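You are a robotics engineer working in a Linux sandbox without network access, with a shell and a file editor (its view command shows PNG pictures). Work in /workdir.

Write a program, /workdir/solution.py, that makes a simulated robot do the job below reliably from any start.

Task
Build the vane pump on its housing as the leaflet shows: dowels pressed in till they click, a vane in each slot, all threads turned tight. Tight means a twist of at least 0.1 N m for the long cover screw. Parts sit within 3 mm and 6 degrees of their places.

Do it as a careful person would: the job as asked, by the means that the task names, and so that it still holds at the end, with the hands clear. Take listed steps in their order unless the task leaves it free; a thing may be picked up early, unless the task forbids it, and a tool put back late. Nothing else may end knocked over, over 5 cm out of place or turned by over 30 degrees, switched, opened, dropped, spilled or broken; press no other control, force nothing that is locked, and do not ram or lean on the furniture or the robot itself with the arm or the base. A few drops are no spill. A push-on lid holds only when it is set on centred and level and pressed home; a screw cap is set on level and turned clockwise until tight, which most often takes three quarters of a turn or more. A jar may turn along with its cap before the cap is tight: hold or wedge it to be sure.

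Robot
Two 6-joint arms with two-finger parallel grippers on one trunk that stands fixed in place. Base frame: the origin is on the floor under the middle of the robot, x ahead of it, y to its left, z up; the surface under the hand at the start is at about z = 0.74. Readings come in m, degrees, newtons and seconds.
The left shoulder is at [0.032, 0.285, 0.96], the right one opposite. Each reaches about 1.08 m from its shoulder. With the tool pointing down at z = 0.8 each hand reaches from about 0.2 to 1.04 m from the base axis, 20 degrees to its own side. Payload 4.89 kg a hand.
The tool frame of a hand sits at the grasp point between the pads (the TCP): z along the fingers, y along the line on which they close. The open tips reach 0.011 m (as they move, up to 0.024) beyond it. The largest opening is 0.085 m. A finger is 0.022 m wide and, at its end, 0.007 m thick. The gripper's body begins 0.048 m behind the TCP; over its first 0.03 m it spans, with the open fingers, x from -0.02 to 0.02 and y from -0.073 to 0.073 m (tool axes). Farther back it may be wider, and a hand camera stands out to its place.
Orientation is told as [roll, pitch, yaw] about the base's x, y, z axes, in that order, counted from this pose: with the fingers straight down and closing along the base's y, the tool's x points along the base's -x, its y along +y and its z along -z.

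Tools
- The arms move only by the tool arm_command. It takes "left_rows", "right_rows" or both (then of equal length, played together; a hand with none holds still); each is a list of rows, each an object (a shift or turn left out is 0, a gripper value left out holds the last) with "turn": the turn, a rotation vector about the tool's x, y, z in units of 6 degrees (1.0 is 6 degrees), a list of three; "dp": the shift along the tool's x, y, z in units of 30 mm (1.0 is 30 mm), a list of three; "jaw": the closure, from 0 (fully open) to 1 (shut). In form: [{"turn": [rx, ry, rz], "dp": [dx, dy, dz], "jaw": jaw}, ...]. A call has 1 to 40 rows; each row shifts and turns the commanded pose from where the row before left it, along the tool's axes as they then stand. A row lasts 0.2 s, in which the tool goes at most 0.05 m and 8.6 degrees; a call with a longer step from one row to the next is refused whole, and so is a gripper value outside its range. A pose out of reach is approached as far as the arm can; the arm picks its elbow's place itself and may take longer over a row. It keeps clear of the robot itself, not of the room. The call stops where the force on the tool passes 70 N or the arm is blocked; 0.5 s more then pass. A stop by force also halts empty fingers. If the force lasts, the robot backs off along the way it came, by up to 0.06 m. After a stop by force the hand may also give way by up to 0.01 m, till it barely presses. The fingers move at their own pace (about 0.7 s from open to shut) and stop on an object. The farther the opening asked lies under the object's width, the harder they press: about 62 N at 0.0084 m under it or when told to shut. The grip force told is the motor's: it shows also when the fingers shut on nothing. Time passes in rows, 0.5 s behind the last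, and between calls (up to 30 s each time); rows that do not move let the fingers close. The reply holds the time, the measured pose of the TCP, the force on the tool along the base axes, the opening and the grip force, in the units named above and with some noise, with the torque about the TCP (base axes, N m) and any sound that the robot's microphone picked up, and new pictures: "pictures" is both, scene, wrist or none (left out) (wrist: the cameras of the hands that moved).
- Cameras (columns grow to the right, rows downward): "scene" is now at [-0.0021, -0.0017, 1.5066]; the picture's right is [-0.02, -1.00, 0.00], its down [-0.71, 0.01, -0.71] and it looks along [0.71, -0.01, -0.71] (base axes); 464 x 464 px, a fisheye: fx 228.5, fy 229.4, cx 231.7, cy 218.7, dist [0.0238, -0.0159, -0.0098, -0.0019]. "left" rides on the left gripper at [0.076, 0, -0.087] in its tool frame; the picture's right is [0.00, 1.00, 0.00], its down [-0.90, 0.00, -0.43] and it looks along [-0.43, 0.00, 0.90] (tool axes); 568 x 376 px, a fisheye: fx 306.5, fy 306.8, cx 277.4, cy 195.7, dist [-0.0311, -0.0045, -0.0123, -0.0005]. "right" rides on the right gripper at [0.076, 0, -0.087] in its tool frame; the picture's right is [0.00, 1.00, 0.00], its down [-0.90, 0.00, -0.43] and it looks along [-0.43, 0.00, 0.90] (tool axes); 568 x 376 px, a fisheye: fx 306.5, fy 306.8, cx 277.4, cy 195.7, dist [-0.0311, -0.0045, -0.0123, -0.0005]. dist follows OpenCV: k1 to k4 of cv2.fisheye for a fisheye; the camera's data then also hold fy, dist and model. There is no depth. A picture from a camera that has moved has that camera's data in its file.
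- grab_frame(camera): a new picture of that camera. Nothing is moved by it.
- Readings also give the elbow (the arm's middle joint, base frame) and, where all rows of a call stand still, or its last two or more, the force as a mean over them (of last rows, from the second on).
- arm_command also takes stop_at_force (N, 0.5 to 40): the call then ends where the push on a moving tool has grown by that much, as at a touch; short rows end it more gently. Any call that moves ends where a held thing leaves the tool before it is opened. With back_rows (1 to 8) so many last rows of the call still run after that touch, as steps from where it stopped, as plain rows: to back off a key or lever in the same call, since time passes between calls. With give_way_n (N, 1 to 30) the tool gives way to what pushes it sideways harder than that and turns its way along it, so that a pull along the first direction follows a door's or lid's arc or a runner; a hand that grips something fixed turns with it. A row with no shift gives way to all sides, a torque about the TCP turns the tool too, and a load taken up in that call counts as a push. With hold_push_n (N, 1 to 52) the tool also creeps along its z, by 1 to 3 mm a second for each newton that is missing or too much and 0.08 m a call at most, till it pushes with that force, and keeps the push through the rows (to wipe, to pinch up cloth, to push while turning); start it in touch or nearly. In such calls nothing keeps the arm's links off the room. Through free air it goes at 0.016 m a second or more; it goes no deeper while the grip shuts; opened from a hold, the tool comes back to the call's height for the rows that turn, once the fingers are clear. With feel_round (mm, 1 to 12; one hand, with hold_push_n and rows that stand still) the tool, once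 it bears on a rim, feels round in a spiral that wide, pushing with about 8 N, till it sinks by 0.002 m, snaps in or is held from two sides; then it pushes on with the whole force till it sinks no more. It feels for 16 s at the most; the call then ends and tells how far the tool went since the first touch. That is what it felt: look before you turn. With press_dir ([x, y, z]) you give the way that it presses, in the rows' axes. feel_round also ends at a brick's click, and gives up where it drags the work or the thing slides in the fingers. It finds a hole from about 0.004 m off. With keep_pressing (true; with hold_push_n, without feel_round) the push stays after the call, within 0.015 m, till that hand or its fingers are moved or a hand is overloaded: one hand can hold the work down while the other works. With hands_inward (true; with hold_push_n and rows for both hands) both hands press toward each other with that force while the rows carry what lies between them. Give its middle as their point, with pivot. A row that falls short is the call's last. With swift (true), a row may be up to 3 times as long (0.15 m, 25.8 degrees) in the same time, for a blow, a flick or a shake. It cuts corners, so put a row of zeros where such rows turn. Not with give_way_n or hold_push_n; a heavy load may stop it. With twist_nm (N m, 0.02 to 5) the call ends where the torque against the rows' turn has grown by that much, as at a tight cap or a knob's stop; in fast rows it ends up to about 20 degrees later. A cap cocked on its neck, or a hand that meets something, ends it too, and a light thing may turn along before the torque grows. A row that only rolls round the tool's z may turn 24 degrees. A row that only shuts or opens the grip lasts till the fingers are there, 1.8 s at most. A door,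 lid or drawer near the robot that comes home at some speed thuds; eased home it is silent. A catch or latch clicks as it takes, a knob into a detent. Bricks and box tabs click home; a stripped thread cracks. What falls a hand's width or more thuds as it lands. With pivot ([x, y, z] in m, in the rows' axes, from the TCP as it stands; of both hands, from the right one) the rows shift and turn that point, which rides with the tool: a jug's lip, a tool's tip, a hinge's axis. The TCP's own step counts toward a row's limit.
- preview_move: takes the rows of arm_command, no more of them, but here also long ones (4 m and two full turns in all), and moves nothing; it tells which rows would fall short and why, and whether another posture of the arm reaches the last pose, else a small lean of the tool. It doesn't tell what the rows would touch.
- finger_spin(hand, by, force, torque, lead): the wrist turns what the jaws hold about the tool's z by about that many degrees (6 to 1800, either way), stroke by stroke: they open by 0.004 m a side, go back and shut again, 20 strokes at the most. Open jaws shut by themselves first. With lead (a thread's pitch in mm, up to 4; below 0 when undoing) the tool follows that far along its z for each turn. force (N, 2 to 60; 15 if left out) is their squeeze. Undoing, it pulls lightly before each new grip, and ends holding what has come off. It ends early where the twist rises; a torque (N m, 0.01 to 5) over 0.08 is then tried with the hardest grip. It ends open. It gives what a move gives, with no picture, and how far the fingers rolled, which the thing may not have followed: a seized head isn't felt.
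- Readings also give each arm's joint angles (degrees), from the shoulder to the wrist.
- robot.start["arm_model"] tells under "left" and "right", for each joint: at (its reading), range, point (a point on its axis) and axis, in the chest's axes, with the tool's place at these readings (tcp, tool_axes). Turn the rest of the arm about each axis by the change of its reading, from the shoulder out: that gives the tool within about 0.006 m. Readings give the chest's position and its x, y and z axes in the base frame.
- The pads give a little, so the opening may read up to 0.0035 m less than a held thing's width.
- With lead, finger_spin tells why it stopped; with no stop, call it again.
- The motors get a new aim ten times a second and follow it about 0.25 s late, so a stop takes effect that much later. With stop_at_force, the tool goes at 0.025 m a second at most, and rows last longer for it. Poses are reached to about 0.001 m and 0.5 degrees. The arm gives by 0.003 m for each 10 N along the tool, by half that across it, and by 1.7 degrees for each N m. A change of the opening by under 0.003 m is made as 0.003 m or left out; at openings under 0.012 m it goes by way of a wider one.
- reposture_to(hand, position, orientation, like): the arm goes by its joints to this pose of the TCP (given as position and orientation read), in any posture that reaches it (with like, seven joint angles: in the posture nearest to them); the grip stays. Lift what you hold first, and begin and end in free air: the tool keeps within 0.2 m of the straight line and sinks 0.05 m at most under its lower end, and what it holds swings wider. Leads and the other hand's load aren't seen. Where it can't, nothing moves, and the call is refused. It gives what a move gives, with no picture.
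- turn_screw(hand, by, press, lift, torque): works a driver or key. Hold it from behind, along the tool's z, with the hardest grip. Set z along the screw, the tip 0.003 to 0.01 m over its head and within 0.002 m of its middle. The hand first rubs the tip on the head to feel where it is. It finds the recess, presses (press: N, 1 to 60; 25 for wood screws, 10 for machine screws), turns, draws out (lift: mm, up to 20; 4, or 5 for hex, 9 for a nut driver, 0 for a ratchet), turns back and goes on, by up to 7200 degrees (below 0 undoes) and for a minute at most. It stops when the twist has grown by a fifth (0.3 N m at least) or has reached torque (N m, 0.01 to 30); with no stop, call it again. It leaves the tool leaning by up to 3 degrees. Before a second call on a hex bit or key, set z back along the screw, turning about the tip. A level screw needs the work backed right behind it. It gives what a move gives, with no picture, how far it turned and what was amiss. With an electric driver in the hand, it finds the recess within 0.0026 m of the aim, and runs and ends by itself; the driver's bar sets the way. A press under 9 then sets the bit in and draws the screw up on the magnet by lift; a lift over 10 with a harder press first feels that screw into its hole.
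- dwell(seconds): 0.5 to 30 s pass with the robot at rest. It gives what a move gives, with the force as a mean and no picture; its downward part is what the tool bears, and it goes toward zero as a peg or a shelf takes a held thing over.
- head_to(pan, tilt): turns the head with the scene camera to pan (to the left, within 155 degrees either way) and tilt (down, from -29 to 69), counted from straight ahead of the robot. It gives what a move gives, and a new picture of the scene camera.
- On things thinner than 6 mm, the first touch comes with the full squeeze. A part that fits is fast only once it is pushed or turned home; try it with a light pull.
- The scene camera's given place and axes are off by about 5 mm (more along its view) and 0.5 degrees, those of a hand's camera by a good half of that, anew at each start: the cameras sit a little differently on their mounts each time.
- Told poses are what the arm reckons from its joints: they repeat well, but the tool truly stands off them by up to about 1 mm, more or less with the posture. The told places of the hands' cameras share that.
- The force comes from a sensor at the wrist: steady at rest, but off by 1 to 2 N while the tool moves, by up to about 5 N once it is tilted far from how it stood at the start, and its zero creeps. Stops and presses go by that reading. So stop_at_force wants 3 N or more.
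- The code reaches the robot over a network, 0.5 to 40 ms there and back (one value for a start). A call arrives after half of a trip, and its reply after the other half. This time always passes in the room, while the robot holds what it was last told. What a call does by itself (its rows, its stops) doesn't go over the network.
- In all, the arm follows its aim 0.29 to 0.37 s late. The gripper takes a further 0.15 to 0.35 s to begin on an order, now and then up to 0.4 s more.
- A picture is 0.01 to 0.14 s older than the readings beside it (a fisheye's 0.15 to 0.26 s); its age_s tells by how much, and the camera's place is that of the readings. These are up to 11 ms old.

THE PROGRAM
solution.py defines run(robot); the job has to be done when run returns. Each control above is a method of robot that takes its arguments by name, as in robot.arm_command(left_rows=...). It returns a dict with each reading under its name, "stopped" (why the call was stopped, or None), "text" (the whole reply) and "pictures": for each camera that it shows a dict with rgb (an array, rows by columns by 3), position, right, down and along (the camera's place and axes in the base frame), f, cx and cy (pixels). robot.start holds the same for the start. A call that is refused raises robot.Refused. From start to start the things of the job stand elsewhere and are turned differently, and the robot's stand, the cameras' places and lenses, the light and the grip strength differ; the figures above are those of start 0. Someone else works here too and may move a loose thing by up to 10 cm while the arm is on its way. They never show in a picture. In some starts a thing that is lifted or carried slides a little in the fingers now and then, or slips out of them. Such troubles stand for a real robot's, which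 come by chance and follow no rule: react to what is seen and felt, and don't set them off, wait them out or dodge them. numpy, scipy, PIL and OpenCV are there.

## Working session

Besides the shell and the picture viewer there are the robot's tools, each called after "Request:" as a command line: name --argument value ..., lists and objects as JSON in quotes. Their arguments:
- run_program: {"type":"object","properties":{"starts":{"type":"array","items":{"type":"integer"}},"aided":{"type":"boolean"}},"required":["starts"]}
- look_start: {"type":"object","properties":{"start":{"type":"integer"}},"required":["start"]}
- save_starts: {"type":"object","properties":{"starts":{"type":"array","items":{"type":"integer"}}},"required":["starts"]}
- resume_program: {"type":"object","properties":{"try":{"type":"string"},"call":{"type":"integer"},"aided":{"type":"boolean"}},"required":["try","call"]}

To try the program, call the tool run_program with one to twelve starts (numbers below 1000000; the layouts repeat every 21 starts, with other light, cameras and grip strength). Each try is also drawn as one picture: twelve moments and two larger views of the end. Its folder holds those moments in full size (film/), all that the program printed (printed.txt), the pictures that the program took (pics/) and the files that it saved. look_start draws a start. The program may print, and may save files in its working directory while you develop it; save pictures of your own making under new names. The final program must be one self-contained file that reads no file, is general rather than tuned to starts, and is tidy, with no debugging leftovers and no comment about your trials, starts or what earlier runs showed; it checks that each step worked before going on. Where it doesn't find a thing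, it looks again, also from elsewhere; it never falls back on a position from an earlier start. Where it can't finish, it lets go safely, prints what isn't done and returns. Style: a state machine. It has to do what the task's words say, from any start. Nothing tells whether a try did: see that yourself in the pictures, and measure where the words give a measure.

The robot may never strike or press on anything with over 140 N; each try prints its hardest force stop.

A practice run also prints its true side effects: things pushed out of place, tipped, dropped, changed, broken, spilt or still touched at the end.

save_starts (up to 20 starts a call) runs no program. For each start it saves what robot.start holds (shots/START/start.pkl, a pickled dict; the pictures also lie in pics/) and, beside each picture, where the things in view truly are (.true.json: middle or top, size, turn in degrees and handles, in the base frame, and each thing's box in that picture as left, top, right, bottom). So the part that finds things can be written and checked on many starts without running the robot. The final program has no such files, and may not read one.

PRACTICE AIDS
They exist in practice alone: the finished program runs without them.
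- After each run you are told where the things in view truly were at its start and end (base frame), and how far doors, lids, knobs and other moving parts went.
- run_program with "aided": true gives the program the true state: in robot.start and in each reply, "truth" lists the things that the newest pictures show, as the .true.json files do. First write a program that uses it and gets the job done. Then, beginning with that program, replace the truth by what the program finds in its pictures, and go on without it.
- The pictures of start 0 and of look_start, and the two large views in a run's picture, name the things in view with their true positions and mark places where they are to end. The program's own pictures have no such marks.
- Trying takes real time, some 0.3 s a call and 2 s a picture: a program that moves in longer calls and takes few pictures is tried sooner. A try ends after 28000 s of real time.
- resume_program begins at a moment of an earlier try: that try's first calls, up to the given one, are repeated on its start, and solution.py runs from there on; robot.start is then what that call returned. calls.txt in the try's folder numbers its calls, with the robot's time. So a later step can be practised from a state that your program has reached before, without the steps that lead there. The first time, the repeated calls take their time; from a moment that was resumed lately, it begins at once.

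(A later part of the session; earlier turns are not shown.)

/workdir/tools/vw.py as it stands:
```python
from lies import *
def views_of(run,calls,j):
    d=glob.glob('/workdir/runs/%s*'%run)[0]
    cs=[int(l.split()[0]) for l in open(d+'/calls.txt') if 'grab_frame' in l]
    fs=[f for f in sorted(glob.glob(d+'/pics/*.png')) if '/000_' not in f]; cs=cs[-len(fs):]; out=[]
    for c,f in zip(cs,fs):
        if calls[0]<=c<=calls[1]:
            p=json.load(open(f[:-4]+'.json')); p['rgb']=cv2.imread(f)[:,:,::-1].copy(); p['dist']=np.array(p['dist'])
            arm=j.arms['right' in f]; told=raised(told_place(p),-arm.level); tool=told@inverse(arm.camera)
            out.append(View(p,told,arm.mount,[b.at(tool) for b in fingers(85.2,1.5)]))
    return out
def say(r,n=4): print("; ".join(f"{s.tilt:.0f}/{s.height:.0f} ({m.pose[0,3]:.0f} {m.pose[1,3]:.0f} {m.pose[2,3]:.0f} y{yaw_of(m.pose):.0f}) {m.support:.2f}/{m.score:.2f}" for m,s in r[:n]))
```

```bash
cd /workdir; cat dev/hooks.py | cut -c1-220; sed -n 275,304p runs/055_start11/log.txt | cut -c1-160; ls runs/055_start11/pics | sed -n '1,400p' | tr '\n' ' ' | tail -c 1500
```

```text
# ---- development hooks
import pickle as _pickle, base64 as _b64, zlib as _zlib, traceback as _tb, time as _time
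_S = {"calls": 0, "time": 0.0, "fits": [], "truth": None}
def show(m): return '(%.1f %.1f %.1f y%.1f l%.1f)' % (*m[:3, 3], yaw_of(m), lean_of(m))
_LOG = open("log.txt", "w", buffering=1)
def trace(text): _LOG.write("%4d #%-3d %s\n" % (_S["calls"], len(_S["fits"]) - 1, text))
class _Robot:
    def __init__(s, r): s._r = r; s.start = r.start; s.Refused = r.Refused
    def __getattr__(s, n):
        f = getattr(s._r, n)
        def g(**k):
            _S["calls"] += 1
            if _S["calls"] - _S.get("first", 0) > _S.get("most", 1100): raise RuntimeError("dev guard: too many calls")
            r = f(**k)
            _S["time"] = r.get("time", _S["time"])
            if r.get("truth"): _S["truth"] = r["truth"]
            extra = [l for l in r["text"].split("\n") if n != "grab_frame" and not l.startswith(("time", "left_", "right_", "chest", "head", "stopped", "Stopped")) and l.strip() and "joints allow" not in l and "stops so 
            st = r.get("stopped")
            if st and "changed by as much as was asked" in st: st = None
            extra = [l for l in extra if l != r.get("stopped")]
            if st or extra: trace("      [%s] %s %s" % (n, str(st)[:250], " | ".join(extra)[:400]))
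            return r
        return g
_view_init = View.__init__
def _vi(self, *a): _view_init(self, *a); self.call = _S["calls"]
View.__init__ = _vi
_fit = fit
def _shape_data(sh): return dict(name=sh.name, face=sh.face, more=sh.more, period=sh.period, rods=[vars(r) for r in sh.rods], solids=[(b.frame, b.half) for b in sh.solids], cores=[(b.frame, b.half) for b in sh.cores])
def fit(views, shape, guess, *a, **k):
    k.update(zip(("play", "reaches", "boxes"), a))
    vs = [dict(call=v.call, told=v.told.copy(), mount=v.mount.copy(), screens=[(b.frame, b.half) for b in v.screens]) for v in views]
    r = _fit(views, shape, guess, **k)
    if shape.tilt or len(_S["fits"]) > 1500: return r
    if "boxes" in k: k = dict(k, boxes=[(b.frame, b.half) for b in k["boxes"]])
    _S["fits"].append(dict(call=_S["calls"], views=vs, shape=_shape_data(shape), guess=guess.copy(), k=k, pose=r.pose.copy(), support=r.support, seen=r.seen))
    return r
def _sn(v): return v.name + ("%.0f/%.0f" % (v.tilt, v.height) if v.tilt else "")
_SHAPES = {_sn(v): v for v in list(globals().values()) if isinstance(v, Shape)}
class _P(_pickle.Pickler):
    def persistent_id(s, o):
        if isinstance(o, Shape) and _SHAPES.get(_sn(o)) is o: return "S" + _sn(o)
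        if isinstance(o, _Robot): return "R"
        if isinstance(o, type) and o.__name__ in globals() and globals()[o.__name__] is o and o.__module__ == __name__: return "C" + o.__name__
        if isinstance(o, dict) and "text" in o and "stopped" in o: return "D"
_NAMES = {"housing": "vane pump housing", "lip seal": "lip seal", "port plate": "bronze port plate", "cam ring": "cam ring", "rotor": "slotted rotor", "cover": "vane pump cover", "vane": "carbon vane", "dowel": "stepped 
_look = Workplace.look
def _lk(self, arm):
    v = _look(self, arm)
    T = _S["truth"]
    if T:
        for th in self.bench.things:
            if th.strayed or th.shape.name not in _NAMES or (th.host is not None and th.host.grip is not None): continue
            c = carry(th.pose, (0, 0, 153 if th.shape is DRIVER else th.shape.height / 2))
            ts = [t for t in T if t["name"] == _NAMES[th.shape.name]]
            if not ts: continue
            t = min(ts, key=lambda t: size(1000 * np.array(t["centre"]) - c)); d = 1000 * np.array(t["centre"]) - c
            many = th.shape in (VANE, DOWEL, SCREW)
            if th is arm.held:
                if size(d) > 2.2 or t["tilt"] > (3 if th.shape is VANE else 2): trace(f"   ?? HELD {th.shape.name} off(tool) {np.round(arm.at[:3, :3].T @ d, 1)} tilt {t['tilt']} dyaw {wrapped(t['yaw'] - yaw_of(th.pose), 
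            elif (size(d) > 8 and not many) or t["tilt"] > 3:
                key = (id(th), tuple(t["centre"]))
                if key not in _S: _S[key] = 1; trace(f"   ?? MOVED {th.shape.name} by {np.round(d)} at {t['centre']} yaw {t['yaw']} tilt {t['tilt']}")
    return v
Workplace.look = _lk
def snapshot(job, state):
    if state == "choose": return
    if state not in ("take_stock", "calibrate"): job.overview = []
    trace("== %s  t=%.0f cpu=%.0f" % (state, _S["time"], _time.process_time()))
    with open("snap_%04d_%s.pkl" % (_S["calls"], state), "wb") as f: _P(f).dump(job.__dict__)
def run(robot):
    robot = _Robot(robot)
    job = Job.__new__(Job)
    try:
        if RESUME:
            import io
            class U(_pickle.Unpickler):
                def persistent_load(s, p): return {"S": lambda: _SHAPES[p[1:]], "R": lambda: robot, "C": lambda: globals()[p[1:]], "D": lambda: robot.start}[p[0]]()
            try: job.__init__(robot)
            except KeyError: pass
            job.__dict__.update(U(io.BytesIO(_zlib.decompress(_b64.b64decode(RESUME[2])))).load())
            _S["calls"] = _S["first"] = RESUME[0]
            job.run(RESUME[1])
        else:
            job.__init__(robot); job.run()
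    except Exception as e: trace(_tb.format_exc()); print("EXC", repr(e))
    finally: _pickle.dump(_S["fits"], open("fits.pkl", "wb"))

_release = Workplace.release
def _rl(self, arm, m, widen):
    if _S["truth"]: self.look(arm)
    return _release(self, arm, m, widen)
Workplace.release = _rl

_seen = []
_alook = Arm.look
def _al(self):
    v = _alook(self); _seen[:] = (_S["truth"] or []) + _seen[:60]; return v
Arm.look = _al
def _truths(kind, pool=None):
    return [(np.round(1000 * np.array(t["centre"])).astype(int).tolist(), t["yaw"], t["tilt"]) for t in (pool or _S["truth"] or []) if t["name"] == _NAMES[kind.name]]
_found = Job.found
def _fd(self, thing, shape, m):
    r = _found(self, thing, shape, m)
    c = carry(m @ thing.shape.lie, (0, 0, thing.shape.upright.height / 2))
    ts = sorted(_truths(thing.shape.upright), key=lambda t: size(np.array(t[0]) - c))
    trace(f"   FOUND {thing.shape.name} {thing.shape.tilt} {np.round(c, 1)} yaw {yaw_of(m):.0f} host {thing.host and thing.host.shape.name} truth {ts[:1]}")
    return r
Job.found = _fd
_likely = likely_lies
def likely_lies(views, kind, xs, ys, bench):
    r = _likely(views, kind, xs, ys, bench); boxes = bench.boxes()
    _S["n"] = _S.get("n", 0) + 1
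    d = dict(kind=kind.name, xs=xs, ys=ys, boxes=[(b.frame, b.half) for b in boxes], truth=_truths(kind),
             views=[dict(told=v.told, mount=v.mount, screens=[(b.frame, b.half) for b in v.screens]) for v in views])
    _pickle.dump(d, open("lies_%02d.pkl" % _S["n"], "wb"))
    trace(f"      lies {_S['n']}: " + "; ".join(f"{s.tilt:.0f} ({m.pose[0,3]:.0f} {m.pose[1,3]:.0f} {m.pose[2,3]:.0f} y{yaw_of(m.pose):.0f}) {m.support:.2f}" for m, s in r[:3])
          + f" truth {[t for t in d['truth'] if t[2] > 3 or kind not in (VANE, DOWEL, SCREW)]}")
    return r
 451 #364 == recover  t=798 cpu=82
 451 #364 == find_stray  t=798 cpu=82
 457 #412       lies 7: 0 (762 -222 764 y24) 0.72; 0 (762 -222 764 y24) 0.72; 0 (762 -222 764 y24) 0.72 truth [([697, -271, 797], -5.0, 0)]
 463 #436       lies 8: 0 (763 -222 764 y24) 0.72; 0 (763 -222 764 y24) 0.72; 0 (763 -222 764 y24) 0.72 truth [([697, -271, 797], -5.0, 0)]
 463 #436    FOUND toppled cover 179.2 [ 762.9 -221.9  752. ] yaw 24 host None truth [([697, -271, 797], -5.0, 0)]
 463 #436 == stand_up  t=830 cpu=95
 463 #436    turn to 90.0 by 57.6 right take (753.7 -225.8 768.8 y24.1 l45.4) put (756.9 -360.0 795.6 y-0.0 l45.2)
 465 #436    settle 0 miss 0.46 [-0.49 -0.14  0.07  0.07 -0.11  0.05]
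 467 #436    gripped toppled cover opening 58.0 52.9 N off [-0.74  0.   -0.17  0.   -0.11  0.  ] F [ 1.5  0.9 -2.4]
 470 #436    over [-0.19 -0.2   1.21 -0.    0.09  0.  ] F [-0.5 -0.6 -2.4] open 58.0
 473 #436 == stand_up  t=860 cpu=95
 473 #436    turn to 0.0 by 57.6 right take (729.5 -360.0 792.4 y-0.0 l44.0) put (726.6 -200.0 762.5 y-0.0 l46.0)
 475 #436    settle 0 miss 0.44 [-0.37  0.5  -0.38  0.14  0.1   0.14]
 477 #436    gripped toppled cover opening 58.0 52.9 N off [0.83 0.   0.13 0.   0.1  0.  ] F [ 1.6  1.4 -1.3]
 480 #436    over [ 1.51 -0.02  1.26  0.14 -0.2   0.24] F [-0.4 -1.  -1.7] open 58.0
 483 #436 == set_cover  t=887 cpu=95
 483 #436    plan right take (720.0 -200.0 761.7 y-0.0 l0.0) put (692.5 -60.1 823.7 y87.8 l0.0)
 485 #437    locate cover (718.4 -199.9 740.1 y-179.8 l0.0) moved [ 1.58 -0.09  0.16] sup 0.97 seen 1.00
 487 #438    locate cover (718.7 -199.9 740.1 y-179.8 l0.0) moved [-0.23 -0.06  0.01] sup 0.98 seen 1.00
 487 #438    settle 0 miss 0.38 [ 0.25 -0.34  0.17 -0.   -0.2  -0.13]
 489 #438    gripped cover opening 58.0 52.8 N off [-0.35 -0.   -0.23 -0.   -0.2  -0.  ] F [0.3 0.5 0.1]
 492 #439    pump [-0.37  0.28 -0.01] sup 0.87 seen 0.78
 492 #446    in hand cover -0.3 0.90 of [0.95 0.36 0.17 0.24 0.22 0.23 0.17]
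 494 #453    in hand cover -0.2 0.90 of [0.97 0.41 0.14 0.2  0.25 0.24 0.16]
 497 #453    settle 2 miss 0.14 [0.11 0.13 0.1  0.1  0.   0.24]
 498 #453    over [ 0.26  0.04  0.8  -0.1   0.1  -0.24] F [ 1.3  1.2 -3. ] open 58.0
 498 #453    over [ 0.26  0.04  0.8  -0.1   0.1  -0.24] F [ 1.3  1.2 -3. ] open 58.0
 503 #454    pump [ 0.21 -0.11 -0.02] sup 0.88 seen 0.84
 503 #454 == set_screw  t=917 cpu=96
 503 #454    plan right take (869.4 -329.6 810.6 y-12.1 l0.0) put (689.7 -23.1 840.6 y47.8 l0.0)
t.json 565_right.png 568_right.json 568_right.png 577_right.json 577_right.png 585_right.json 585_right.png 594_right.json 594_right.png 600_right.json 600_right.png 612_right.json 612_right.png 623_right.json 623_right.png 629_right.json 629_right.png 634_right.json 634_right.png 640_right.json 640_right.png 648_right.json 648_right.png 655_right.json 655_right.png 663_right.json 663_right.png 669_right.json 669_right.png 679_right.json 679_right.png 685_right.json 685_right.png 690_right.json 690_right.png 698_right.json 698_right.png 705_right.json 705_right.png 712_right.json 712_right.png 719_right.json 719_right.png 726_right.json 726_right.png 733_right.json 733_right.png 739_right.json 739_right.png 742_right.json 742_right.png 753_right.json 753_right.png 762_right.json 762_right.png 772_right.json 772_right.png 780_right.json 780_right.png 786_right.json 786_right.png 795_right.json 795_right.png 801_right.json 801_right.png 804_right.json 804_right.png 812_right.json 812_right.png 822_right.json 822_right.png 828_right.json 828_right.png 837_right.json 837_right.png 843_right.json 843_right.png 854_right.json 854_right.png 861_right.json 861_right.png 867_right.json 867_right.png 874_right.json 874_right.png 880_right.json 880_right.png 889_right.json 889_right.png 897_right.json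 897_right.png 906_right.json 906_right.png 914_right.json 914_right.png 920_right.json 920_right.png 923_right.json 923_right.png 930_right.json 930_right.png 940_right.json 940_right.png 
```

```bash
cd /workdir; cat tools/pc.py; OMP_NUM_THREADS=1 python tools/pc.py 055_start11 507 514 516 519 C=2 2>&1 | tail -3
```

```text
"""pc.py RUN call call ... [box=x0,y0,x1,y1] [S=2] [C=4]: the pictures of those calls, cropped"""
import sys,glob,cv2,numpy as np
o=dict(box='0,0,568,376',S='1',C='3'); o.update(a.split('=') for a in sys.argv[2:] if '=' in a)
d=glob.glob('/workdir/runs/%s*'%sys.argv[1])[0]
calls=[int(l.split()[0]) for l in open(d+'/calls.txt') if 'grab_frame' in l]
fs=[f for f in sorted(glob.glob(d+'/pics/*.png')) if '/000_' not in f]
calls=calls[-len(fs):]; x0,y0,x1,y1=map(int,o['box'].split(',')); ims=[]
for a in sys.argv[2:]:
    if '=' in a: continue
    i=int(np.abs(np.array(calls)-int(a)).argmin()); im=cv2.imread(fs[i])[y0:y1,x0:x1]
    im=cv2.resize((255*(im/255)**.75).astype(np.uint8),None,fx=float(o['S']),fy=float(o['S']),interpolation=cv2.INTER_CUBIC)[::-1,::-1].copy()
    cv2.putText(im,str(calls[i]),(3,14),0,.5,(0,255,255)); ims.append(im)
C=min(int(o['C']),len(ims))
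while len(ims)%C: ims.append(ims[0]*0)
cv2.imwrite('/workdir/view/a.png',np.vstack([np.hstack(ims[i:i+C]) for i in range(0,len(ims),C)]))
```

View /workdir/view/a.png

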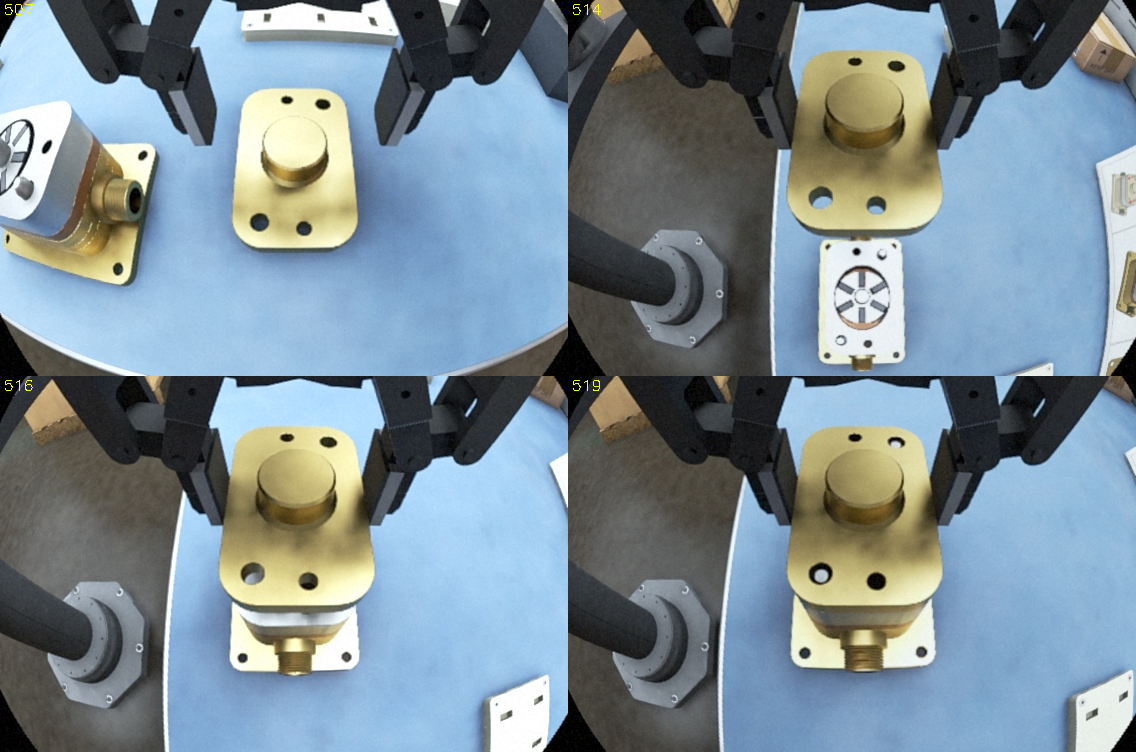

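```bash
cd /workdir; d=runs/055_start11; grep -c grab_frame $d/calls.txt; ls $d/pics/*.png | wc -l; ls $d/pics/*.png | head -5; ls $d/pics/*.png | sed 's/.*\///' | sort -n | tail -8; grep grab_frame $d/calls.txt | sed -n '1,3p'; ls $d/pics/*.png | sed 's/.*\///' | awk 'length($0)>14' | head
```

```text
204
207
runs/055_start11/pics/000_left.png
runs/055_start11/pics/000_right.png
runs/055_start11/pics/000_scene.png
runs/055_start11/pics/005_left.png
runs/055_start11/pics/007_left.png
983_right.png
992_right.png
1000_right.png
1006_right.png
1014_right.png
1020_right.png
1032_right.png
1038_right.png
4 7.7 s grab_frame
6 10.0 s grab_frame
8 12.2 s grab_frame
```

```bash
cd /workdir; sed -i "s|fs=\[f for f in sorted(glob.glob(d+'/pics/\*.png')) if|fs=[f for f in sorted(glob.glob(d+'/pics/*.png'),key=lambda f:int(f.split('/')[-1].split('_')[0])) if|" tools/pc.py; grep -n "sorted(glob" tools/*.py | cut -c1-200; OMP_NUM_THREADS=1 python tools/pc.py 055_start11 507 514 516 519 box=150,60,420,376 S=1.4 C=4 2>&1 | tail -3
```

```text
tools/dbg.py:6:    if run not in _J: _J[run]=[(f,json.load(open(f))) for f in sorted(glob.glob('/workdir/runs/%s/pics/*t.json'%run)) if 'true' not in f]
tools/lib.py:3:_src=''.join(open(f).read() for f in sorted(glob.glob('/workdir/src/[a-y]_*.py')))
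tools/lies.py:8:    j=loadjob([f for f in sorted(glob.glob('/workdir/runs/%s/snap_*find_stray.pkl'%run)) if (kk:=[t for t in loadjob(f).bench.things if t.strayed]) and kk[0].shape.upright.name==d['kin
tools/pc.py:6:fs=[f for f in sorted(glob.glob(d+'/pics/*.png'),key=lambda f:int(f.split('/')[-1].split('_')[0])) if '/000_' not in f]
tools/t11.py:5:  for f in sorted(glob.glob('../runs/%s/pics/*t.json'%run)):
tools/t21.py:6:for fn in sorted(glob.glob('/workdir/runs/032_start2/pics/*left.json')):
tools/t22.py:4:    for d in sorted(glob.glob('/workdir/runs/03[13]_start*')):
tools/t23.py:5:    for fn in sorted(glob.glob('/workdir/runs/%s/pics/*right.json'%run)):
tools/t27.py:4:    for d in sorted(glob.glob('/workdir/runs/%s_*'%run)):
tools/t27.py:5:        for f in sorted(glob.glob(d+'/lies_*.pkl')):
tools/t27.py:11:    sn=sorted(glob.glob('/workdir/runs/%s/snap_*find_stray.pkl'%run)); j=loadjob(sn[min((n-1)//2,len(sn)-1)]); boxes=[Box(*b) for b in d['boxes']]
tools/t30.py:13:    snaps=sorted(glob.glob('/workdir/runs/%s/snap_*find_stray.pkl'%run))
tools/t32.py:2:j=loadjob(sorted(glob.glob('/workdir/runs/041_start19/snap_0674*stand_up.pkl'))[0])
tools/t34.py:3:for d in sorted(glob.glob('/workdir/runs/04[35]_start*')):
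tools/t42.py:4:runs=[d for d in sorted(glob.glob('/workdir/runs/039_start*'))+sorted(glob.glob('/workdir/runs/04[0-7]_start*'))]
tools/t42.py:8:    fs=sorted(glob.glob(d+'/snap_*_set_seal.pkl'))
tools/t43.py:3:j=loadjob(sorted(glob.glob('/workdir/runs/043_start33/snap_*_set_seal.pkl'))[0])
tools/t46.py:3:for f in sorted(glob.glob('/workdir/runs/04[3-9]_start*/log.txt')):
tools/t50.py:5:for d in sorted(glob.glob('/workdir/runs/054_*')):
tools/t50.py:8:    snaps=sorted(glob.glob(d+'/snap_*_rain.pkl')); k=0; drop=None
tools/t51.py:11:    snaps=[f for f in sorted(glob.glob('/workdir/runs/%s/snap_*'%run)) if int(re.search(r'snap_(\d+)',f)[1])>=wide[0]]
tools/vw.py:5:    fs=[f for f in sorted(glob.glob(d+'/pics/*.png')) if '/000_' not in f]; cs=cs[-len(fs):]; out=[]
```

View /workdir/view/a.png

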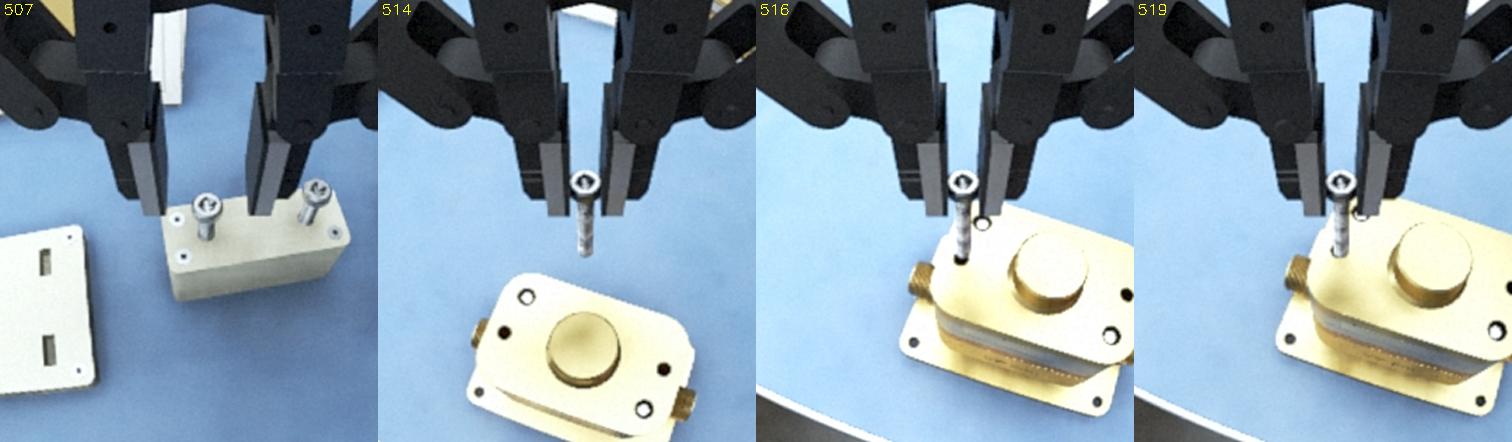

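```bash
cd /workdir; sed -i "s|fs=\[f for f in sorted(glob.glob(d+'/pics/\*.png')) if|fs=[f for f in sorted(glob.glob(d+'/pics/*.png'),key=lambda f:int(f.split('/')[-1].split('_')[0])) if|" tools/vw.py; grep -E "DROP|FOUND|!!|==|drag|lies|port plate|cover" runs/055_start8/log.txt | cut -c1-175 | sed -n '1,60p'
```

```text
   0 #-1  == survey  t=0 cpu=0
  28 #-1  == take_stock  t=36 cpu=1
  28 #1      port plate: 0.66 of [0.66 0.56 0.47]
  28 #4      cover: 0.66 of [0.66 0.51 0.5 ]
  28 #8      port plate (899.6 121.9 740.0 y113.5 l0.0)
  28 #8      cover (945.2 -186.7 740.0 y63.0 l0.0)
  28 #8   == calibrate  t=36 cpu=22
  64 #26     port plate (897.7 125.5 740.0 y114.5 l0.0)
  64 #26     cover (946.3 -184.2 740.0 y61.1 l0.0)
  64 #26  == move_housing  t=123 cpu=28
  77 #29  == set_seal  t=156 cpu=31
  96 #46  == press_seal  t=185 cpu=32
 108 #47  == set_dowel  t=206 cpu=32
 131 #71  == press_dowel  t=240 cpu=32
 142 #71  == set_dowel  t=258 cpu=32
 166 #95  == press_dowel  t=294 cpu=33
 179 #95  == set_plate  t=315 cpu=33
 181 #96     locate port plate (897.6 125.4 740.2 y113.6 l0.0) moved [-0.09  0.08 -0.96] sup 1.00 seen 1.00
 183 #97     locate port plate (897.5 125.2 740.1 y113.6 l0.0) moved [-0.19  0.24 -0.02] sup 1.00 seen 1.00
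 187 #97     gripped port plate opening 58.1 47.1 N off [ 0.76  0.   -0.53  0.    0.    0.  ] F [ 0.  -0.8  0.1]
 188 #97  -- DROP port plate row 5 of 12
 189 #97  !! set_plate: the port plate has left the fingers
 189 #97  == recover  t=330 cpu=33
 189 #97  == find_stray  t=330 cpu=33
 196 #145       lies 1: 0 (765 -38 744 y95) 0.71; 0 (765 -38 744 y95) 0.71; 0 (765 -38 744 y95) 0.71 truth [([766, -38, 748], 95.0, 7)]
 202 #169       lies 2: 0 (765 -38 744 y95) 0.71; 0 (765 -38 744 y95) 0.71; 0 (765 -38 744 y95) 0.71 truth [([766, -38, 748], 95.0, 7)]
 202 #169    FOUND toppled port plate 7.1 [765.7 -38.1 748.3] yaw 95 host None truth [([766, -38, 748], 95.0, 7)]
 202 #169 == stand_up  t=368 cpu=51
 202 #169    drag right by [ 40. -40.   0.] pitch 20 turn 45
 206 #169 == find_stray  t=391 cpu=52
 233 #172    cover: 0.67 of [0.67 0.66 0.41]
 233 #176    cover (806.5 -70.4 740.0 y83.1 l0.0)
 233 #272       lies 3: 0 (946 -185 742 y63) 0.56; 0 (946 -185 742 y63) 0.56; 0 (946 -185 742 y62) 0.55 truth [([807, -70, 744], 83.0, 0)]
 239 #296       lies 4: 0 (947 -184 742 y63) 0.54; 0 (947 -184 742 y63) 0.54; 0 (947 -184 742 y63) 0.54 truth [([807, -70, 744], 83.0, 0)]
 239 #296    FOUND port plate 0.0 [ 947.2 -184.3  744. ] yaw 63 host None truth [([807, -70, 744], 83.0, 0)]
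 239 #296 == set_plate  t=466 cpu=92
 241 #296    ?? MOVED port plate by [-140.  114.    0.] at [0.807, -0.07, 0.744] yaw 83.0 tilt 0
 241 #296    ?? MOVED cover by [ 141. -114.    0.] at [0.947, -0.184, 0.752] yaw 63.0 tilt 0
 241 #297    locate port plate (947.6 -183.5 740.1 y62.3 l0.0) moved [ 0.92  0.01 -0.82] sup 0.68 seen 1.00
 243 #298    locate port plate (946.9 -183.0 740.1 y63.0 l0.0) moved [0.08 0.91 0.78] sup 0.42 seen 1.00
 243 #298 !! set_plate: the port plate is not where it was
 243 #298 == recover  t=473 cpu=92
 243 #298 == find_stray  t=473 cpu=92
 249 #346       lies 5: 0 (947 -184 742 y63) 0.52; 0 (947 -184 742 y63) 0.52; 0 (947 -184 742 y63) 0.52 truth [([807, -70, 744], 83.0, 0)]
 255 #370       lies 6: 0 (947 -184 742 y63) 0.53; 0 (947 -184 742 y63) 0.53; 0 (947 -184 742 y63) 0.53 truth [([807, -70, 744], 83.0, 0)]
 261 #394       lies 7: 0 (700 -49 773 y91) 0.26; 0 (699 -50 773 y90) 0.25; 0 (700 -49 775 y90) 0.24 truth [([807, -70, 744], 83.0, 0)]
 261 #394    FOUND port plate 0.0 [ 947.  -184.3  744. ] yaw 63 host None truth [([807, -70, 744], 83.0, 0)]
 261 #394 == set_plate  t=520 cpu=106
 263 #395    locate port plate (946.9 -183.4 740.1 y62.9 l0.0) moved [0.79 0.49 0.02] sup 0.67 seen 1.00
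 265 #396    locate port plate (947.4 -183.4 740.1 y62.2 l0.0) moved [ 0.22 -0.38 -0.72] sup 0.55 seen 1.00
 268 #396    gripped port plate opening 58.1 46.8 N off [-0.32 -0.   -0.06 -0.    0.2  -0.  ] F [ 0.  -0.4  1.4]
 271 #396    ?? HELD port plate off(tool) [  83.6 -107.5  158.5] tilt 0 dyaw -7
 271 #396    ?? MOVED cover by [-106.   66.  167.] at [0.7, -0.004, 0.919] yaw 91.0 tilt 0
 271 #404    in hand port plate -1.3 0.90 of [0.72 0.09 0.09 0.09 0.24 0.19 0.17]
 273 #404    ?? HELD port plate off(tool) [  28.9 -107.5   77.2] tilt 0 dyaw -7
 273 #404    ?? MOVED cover by [-106.   19.   80.] at [0.7, -0.051, 0.832] yaw 91.0 tilt 0
 273 #411    in hand port plate -1.3 0.91 of [0.72 0.13 0.13 0.1  0.2  0.22 0.14]
 276 #411    ?? HELD port plate off(tool) [  25.  -106.7   31.5] tilt 0 dyaw -7
 276 #411    ?? MOVED cover by [-106.   20.   34.] at [0.7, -0.05, 0.786] yaw 91.0 tilt 0
 280 #412 == set_ring  t=552 cpu=107
```

```bash
cd /workdir; grep -E "DROP|FOUND|!!|drag|MOVED|turn to" runs/055_start15/log.txt | cut -c1-175 | head -40; echo; grep -E "DROP|FOUND|!!|drag|lies" runs/055_start3/log.txt | cut -c1-175 | head -50
```

```text
  78 #32  -- DROP housing row 2 of 19
  79 #32  !! move_housing: the housing has left the fingers
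  91 #80     FOUND housing 0.0 [ 917.4 -104.1  757. ] yaw 22 host None truth [([918, -104, 757], 22.0, 0)]
 201 #144 -- DROP port plate row 0 of 13
 202 #144 !! set_plate: the port plate has left the fingers
 215 #216    FOUND port plate 0.0 [761.2  43.7 744. ] yaw 27 host None truth [([761, 44, 744], 27.0, 0)]
 244 #236 -- DROP cam ring row 6 of 12
 245 #236 !! set_ring: the cam ring has left the fingers
 258 #308    FOUND toppled cam ring 0.1 [693.3 -38.1 792.8] yaw 103 host None truth [([693, -38, 792], -77.0, 0)]
 258 #308    turn to 0.0 by 57.6 left take (693.3 -38.1 812.7 y-76.8 l0.1) put (720.0 120.0 769.9 y-0.0 l0.1)
 268 #308    ?? MOVED dowel by [-0. -1.  0.] at [0.689, -0.016, 0.787] yaw -106.0 tilt 4
 460 #389    ?? MOVED cover by [-17. -87.   0.] at [0.973, -0.425, 0.752] yaw -65.0 tilt 0
 460 #390 !! set_cover: the cover is not where it was
 487 #395    drag right by [-10.  20.   0.] pitch 44 turn 0
 488 #395 !! set_cover: the right arm has no clear way
 514 #400    drag right by [-10.  20.   0.] pitch 44 turn 0
 515 #400 !! set_cover: the right arm has no clear way
 541 #405    drag right by [-10.  20.   0.] pitch 44 turn 0
 542 #405 !! set_cover: the right arm has no clear way
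 568 #410    drag right by [-10.  20.   0.] pitch 44 turn 0
 569 #410 !! set_cover: the right arm has no clear way
 595 #415    drag right by [-10.  20.   0.] pitch 44 turn 0
 596 #415 !! set_cover: the right arm has no clear way
 622 #420    drag right by [-10.  20.   0.] pitch 44 turn 0
 623 #420 !! set_cover: the right arm has no clear way

  81 #32  -- DROP housing row 1 of 9
  82 #32  !! move_housing: the housing has left the fingers
  88 #56        lies 1: 0 (782 30 739 y115) 0.55; 0 (782 30 739 y115) 0.55; 0 (782 30 739 y115) 0.55 truth [([782, 30, 757], 115.0, 0)]
  94 #80        lies 2: 0 (782 29 739 y115) 0.56; 0 (782 29 739 y115) 0.55; 0 (782 29 739 y115) 0.55 truth [([782, 30, 757], 115.0, 0)]
  94 #80     FOUND housing 0.0 [782.1  29.4 757. ] yaw 115 host None truth [([782, 30, 757], 115.0, 0)]
 215 #158 -- DROP port plate row 5 of 13
 216 #158 !! set_plate: the port plate has left the fingers
 222 #206       lies 3: 0 (791 61 738 y93) 0.72; 0 (791 61 738 y93) 0.72; 0 (791 61 738 y93) 0.72 truth [([791, 62, 744], 93.0, 0)]
 228 #230       lies 4: 0 (791 61 739 y93) 0.63; 0 (791 61 739 y93) 0.62; 0 (791 61 739 y93) 0.62 truth [([791, 62, 744], 93.0, 0)]
 228 #230    FOUND port plate 0.0 [790.6  60.7 744. ] yaw 93 host None truth [([791, 62, 744], 93.0, 0)]
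 256 #250 -- DROP cam ring row 7 of 20
 257 #250 !! set_ring: the cam ring has left the fingers
 263 #298       lies 5: 0 (763 8 773 y89) 0.60; 0 (763 8 774 y89) 0.60; 0 (763 8 774 y89) 0.59 truth [([756, 9, 769], 89.0, 131)]
 269 #322       lies 6: 0 (763 7 775 y89) 0.58; 0 (763 7 775 y89) 0.57; 0 (763 7 775 y89) 0.57 truth [([756, 9, 769], 89.0, 131)]
 269 #322    FOUND toppled cam ring 130.8 [755.3   7.7 768.2] yaw 89 host None truth [([756, 9, 769], 89.0, 131)]
 269 #322    drag left by [60. 70.  0.] pitch 20 turn 45
 300 #424       lies 7: 0 (763 19 764 y89) 0.62; 0 (763 19 764 y89) 0.62; 0 (763 19 765 y89) 0.60 truth [([762, 19, 754], 88.0, 172)]
 306 #448       lies 8: 0 (763 18 764 y88) 0.63; 0 (763 18 764 y88) 0.63; 0 (763 18 764 y88) 0.63 truth [([762, 19, 754], 88.0, 172)]
 306 #448    FOUND toppled cam ring 170.2 [761.3  18.1 754.2] yaw 88 host None truth [([762, 19, 754], 88.0, 172)]
 306 #448    drag left by [60. 50.  0.] pitch 20 turn 45
 316 #496       lies 9: 0 (819 55 760 y84) 0.70; 0 (819 55 760 y84) 0.69; 0 (819 55 760 y84) 0.69 truth [([820, 55, 750], 85.0, 180)]
 322 #520       lies 10: 0 (820 54 760 y85) 0.60; 0 (819 54 760 y85) 0.59; 0 (819 54 760 y85) 0.59 truth [([820, 55, 750], 85.0, 180)]
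 322 #520    FOUND toppled cam ring 177.8 [819.4  54.  750. ] yaw 85 host None truth [([820, 55, 750], 85.0, 180)]
 540 #589 -- DROP cover row 7 of 13
 541 #589 !! set_cover: the cover has left the fingers
 548 #637       lies 11: 0 (743 -70 745 y60) 0.70; 0 (743 -70 745 y60) 0.70; 0 (743 -70 745 y60) 0.70 truth [([745, -71, 756], -120.0, 9)]
 554 #661       lies 12: 0 (743 -70 744 y60) 0.67; 0 (743 -70 744 y60) 0.67; 0 (743 -70 744 y60) 0.67 truth [([745, -71, 756], -120.0, 9)]
 554 #661    FOUND toppled cover 9.1 [744.7 -70.6 756. ] yaw 60 host None truth [([745, -71, 756], -120.0, 9)]
 554 #661    drag right by [  10. -100.    0.] pitch 20 turn 45
 585 #761       lies 13: 0 (744 -70 745 y60) 0.63; 0 (744 -70 745 y60) 0.62; 0 (744 -70 745 y60) 0.62 truth [([745, -72, 756], -120.0, 9)]
 591 #785       lies 14: 0 (744 -71 744 y59) 0.67; 0 (744 -71 744 y59) 0.67; 0 (744 -71 744 y59) 0.67 truth [([745, -72, 756], -120.0, 9)]
 591 #785    FOUND toppled cover 8.8 [745.2 -71.8 756.1] yaw 59 host None truth [([745, -72, 756], -120.0, 9)]
 591 #785    drag right by [ 10. -90.   0.] pitch 20 turn 45
 601 #833       lies 15: 0 (744 -71 745 y59) 0.69; 0 (744 -71 745 y59) 0.68; 0 (744 -71 745 y59) 0.68 truth [([746, -72, 756], -121.0, 9)]
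 607 #857       lies 16: 0 (744 -71 744 y59) 0.68; 0 (744 -71 744 y59) 0.68; 0 (744 -71 744 y59) 0.68 truth [([746, -72, 756], -121.0, 9)]
 607 #857    FOUND toppled cover 8.8 [745.4 -72.4 755.9] yaw 59 host None truth [([746, -72, 756], -121.0, 9)]
 607 #857    drag right by [  10. -100.    0.] pitch 20 turn 45
 638 #957       lies 17: 0 (745 -72 744 y58) 0.61; 0 (745 -72 744 y58) 0.61; 0 (745 -72 744 y58) 0.61 truth [([746, -73, 756], -121.0, 8)]
 644 #981       lies 18: 0 (744 -72 744 y59) 0.67; 0 (744 -72 744 y59) 0.67; 0 (744 -72 744 y59) 0.67 truth [([746, -73, 756], -121.0, 8)]
 644 #981    FOUND toppled cover 8.8 [745.9 -73.2 756.1] yaw 59 host None truth [([746, -73, 756], -121.0, 8)]
 644 #981    drag right by [  10. -100.    0.] pitch 20 turn 45
 654 #1029       lies 19: 0 (746 -73 744 y58) 0.69; 0 (746 -73 744 y58) 0.69; 0 (746 -73 744 y58) 0.69 truth [([747, -75, 756], -122.0, 8)]
 660 #1053       lies 20: 0 (745 -73 744 y58) 0.68; 0 (745 -73 744 y58) 0.68; 0 (745 -73 744 y58) 0.68 truth [([747, -75, 756], -122.0, 8)]
 660 #1053    FOUND toppled cover 8.3 [746.8 -74.4 755.6] yaw 58 host None truth [([747, -75, 756], -122.0, 8)]
 660 #1053    drag right by [  10. -100.    0.] pitch 20 turn 45
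 691 #1153       lies 21: 0 (747 -74 743 y58) 0.64; 0 (747 -74 743 y58) 0.64; 0 (747 -74 743 y58) 0.64 truth [([747, -75, 756], -122.0, 8)]
 697 #1177       lies 22: 0 (746 -74 744 y58) 0.68; 0 (746 -74 744 y58) 0.68; 0 (746 -74 744 y58) 0.68 truth [([747, -75, 756], -122.0, 8)]
 697 #1177    FOUND toppled cover 8.1 [747.3 -75.1 755.7] yaw 58 host None truth [([747, -75, 756], -122.0, 8)]
 697 #1177    drag right by [  10. -100.    0.] pitch 20 turn 45
 707 #1225       lies 23: 0 (747 -75 744 y57) 0.69; 0 (747 -75 744 y57) 0.69; 0 (747 -75 744 y57) 0.69 truth [([748, -76, 756], -122.0, 8)]
```

```bash
cd /workdir; cat tools/lib.py | cut -c1-200; OMP_NUM_THREADS=1 python tools/pc.py 055_start15 460 482 484 486 C=2 2>&1 | tail -3; ls runs/055_start15/*.pkl | tail -22 | head -8
```

```text
import glob,pickle,time,sys
trace=lambda *a,**k: None
_src=''.join(open(f).read() for f in sorted(glob.glob('/workdir/src/[a-y]_*.py')))
exec(compile(_src,'lib','exec'),globals())
CAM_IN_TOOL=np.eye(4); CAM_IN_TOOL[:3,:3]=np.array([[0,1,0],[-.9043,0,-.427],[-.427,0,.9043]]).T; CAM_IN_TOOL[:3,3]=76,0,-87
def loadview(f,mount=None,opening=85.2):
    r=pickle.load(open(f,'rb')); p=list(r['pictures'].values())[0]
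    v=View(p,told_place(p),np.zeros(6) if mount is None else mount,[])
    v.tool=v.told@inverse(CAM_IN_TOOL); v.screens=[b.at(v.tool) for b in fingers(opening,2.0)]
    v.truth=r.get('truth'); return v
def overlay(v,items,S=2,crop=None,flip=True):
    im=cv2.resize(v.rgb.clip(0,255).astype(np.uint8)[:,:,::-1],None,fx=S,fy=S,interpolation=cv2.INTER_CUBIC)
    allq=[]
    for shape,m in items:
        P=carry(m,shape.seen_from(carry(inverse(m),v.frame[:3,3]))[:,:3]); ok=v.sees(P,[c.at(m) for c in shape.cores]); q=v.pixels(P); allq.append(q)
        for p,o in zip(q,ok):
            if np.abs(p).max()<2000: cv2.circle(im,tuple(np.round(((p+.5)*S-.5)*16).astype(int)),13,(0,0,255) if o else (255,0,255),-1,cv2.LINE_AA,4)
    if crop:
        c=np.vstack(allq).mean(0)*S; w,h=crop
        x0=int(np.clip(c[0]-w/2,0,im.shape[1]-w)); y0=int(np.clip(c[1]-h/2,0,im.shape[0]-h)); im=im[y0:y0+h,x0:x0+w]
    return im[::-1,::-1].copy() if flip else im
def tile(ims,cols,out):
    ims=list(ims)
    while len(ims)%cols: ims.append(ims[0]*0)
    cv2.imwrite(out,np.vstack([np.hstack(ims[i:i+cols]) for i in range(0,len(ims),cols)]))
def show(m): return '(%.1f %.1f %.1f y%.1f l%.1f)'%(*m[:3,3],yaw_of(m),lean_of(m))

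def loadjob(f):
    G=globals(); SH={v.name+('%.0f/%.0f'%(v.tilt,v.height) if v.tilt else ''):v for v in G.values() if isinstance(v,Shape)}
    class U(pickle.Unpickler):
        def persistent_load(s,p): return {"S":lambda:SH.get(p[1:],STAND),"R":lambda:None,"C":lambda:G[p[1:]],"D":lambda:None}[p[0]]()
    j=Job.__new__(Job); j.__dict__.update(U(open(f,'rb')).load()); return j
runs/055_start15/snap_0487_take_stock.pkl
runs/055_start15/snap_0488_recover.pkl
runs/055_start15/snap_0488_survey.pkl
runs/055_start15/snap_0514_set_cover.pkl
runs/055_start15/snap_0514_take_stock.pkl
runs/055_start15/snap_0515_recover.pkl
runs/055_start15/snap_0515_survey.pkl
runs/055_start15/snap_0541_set_cover.pkl
```

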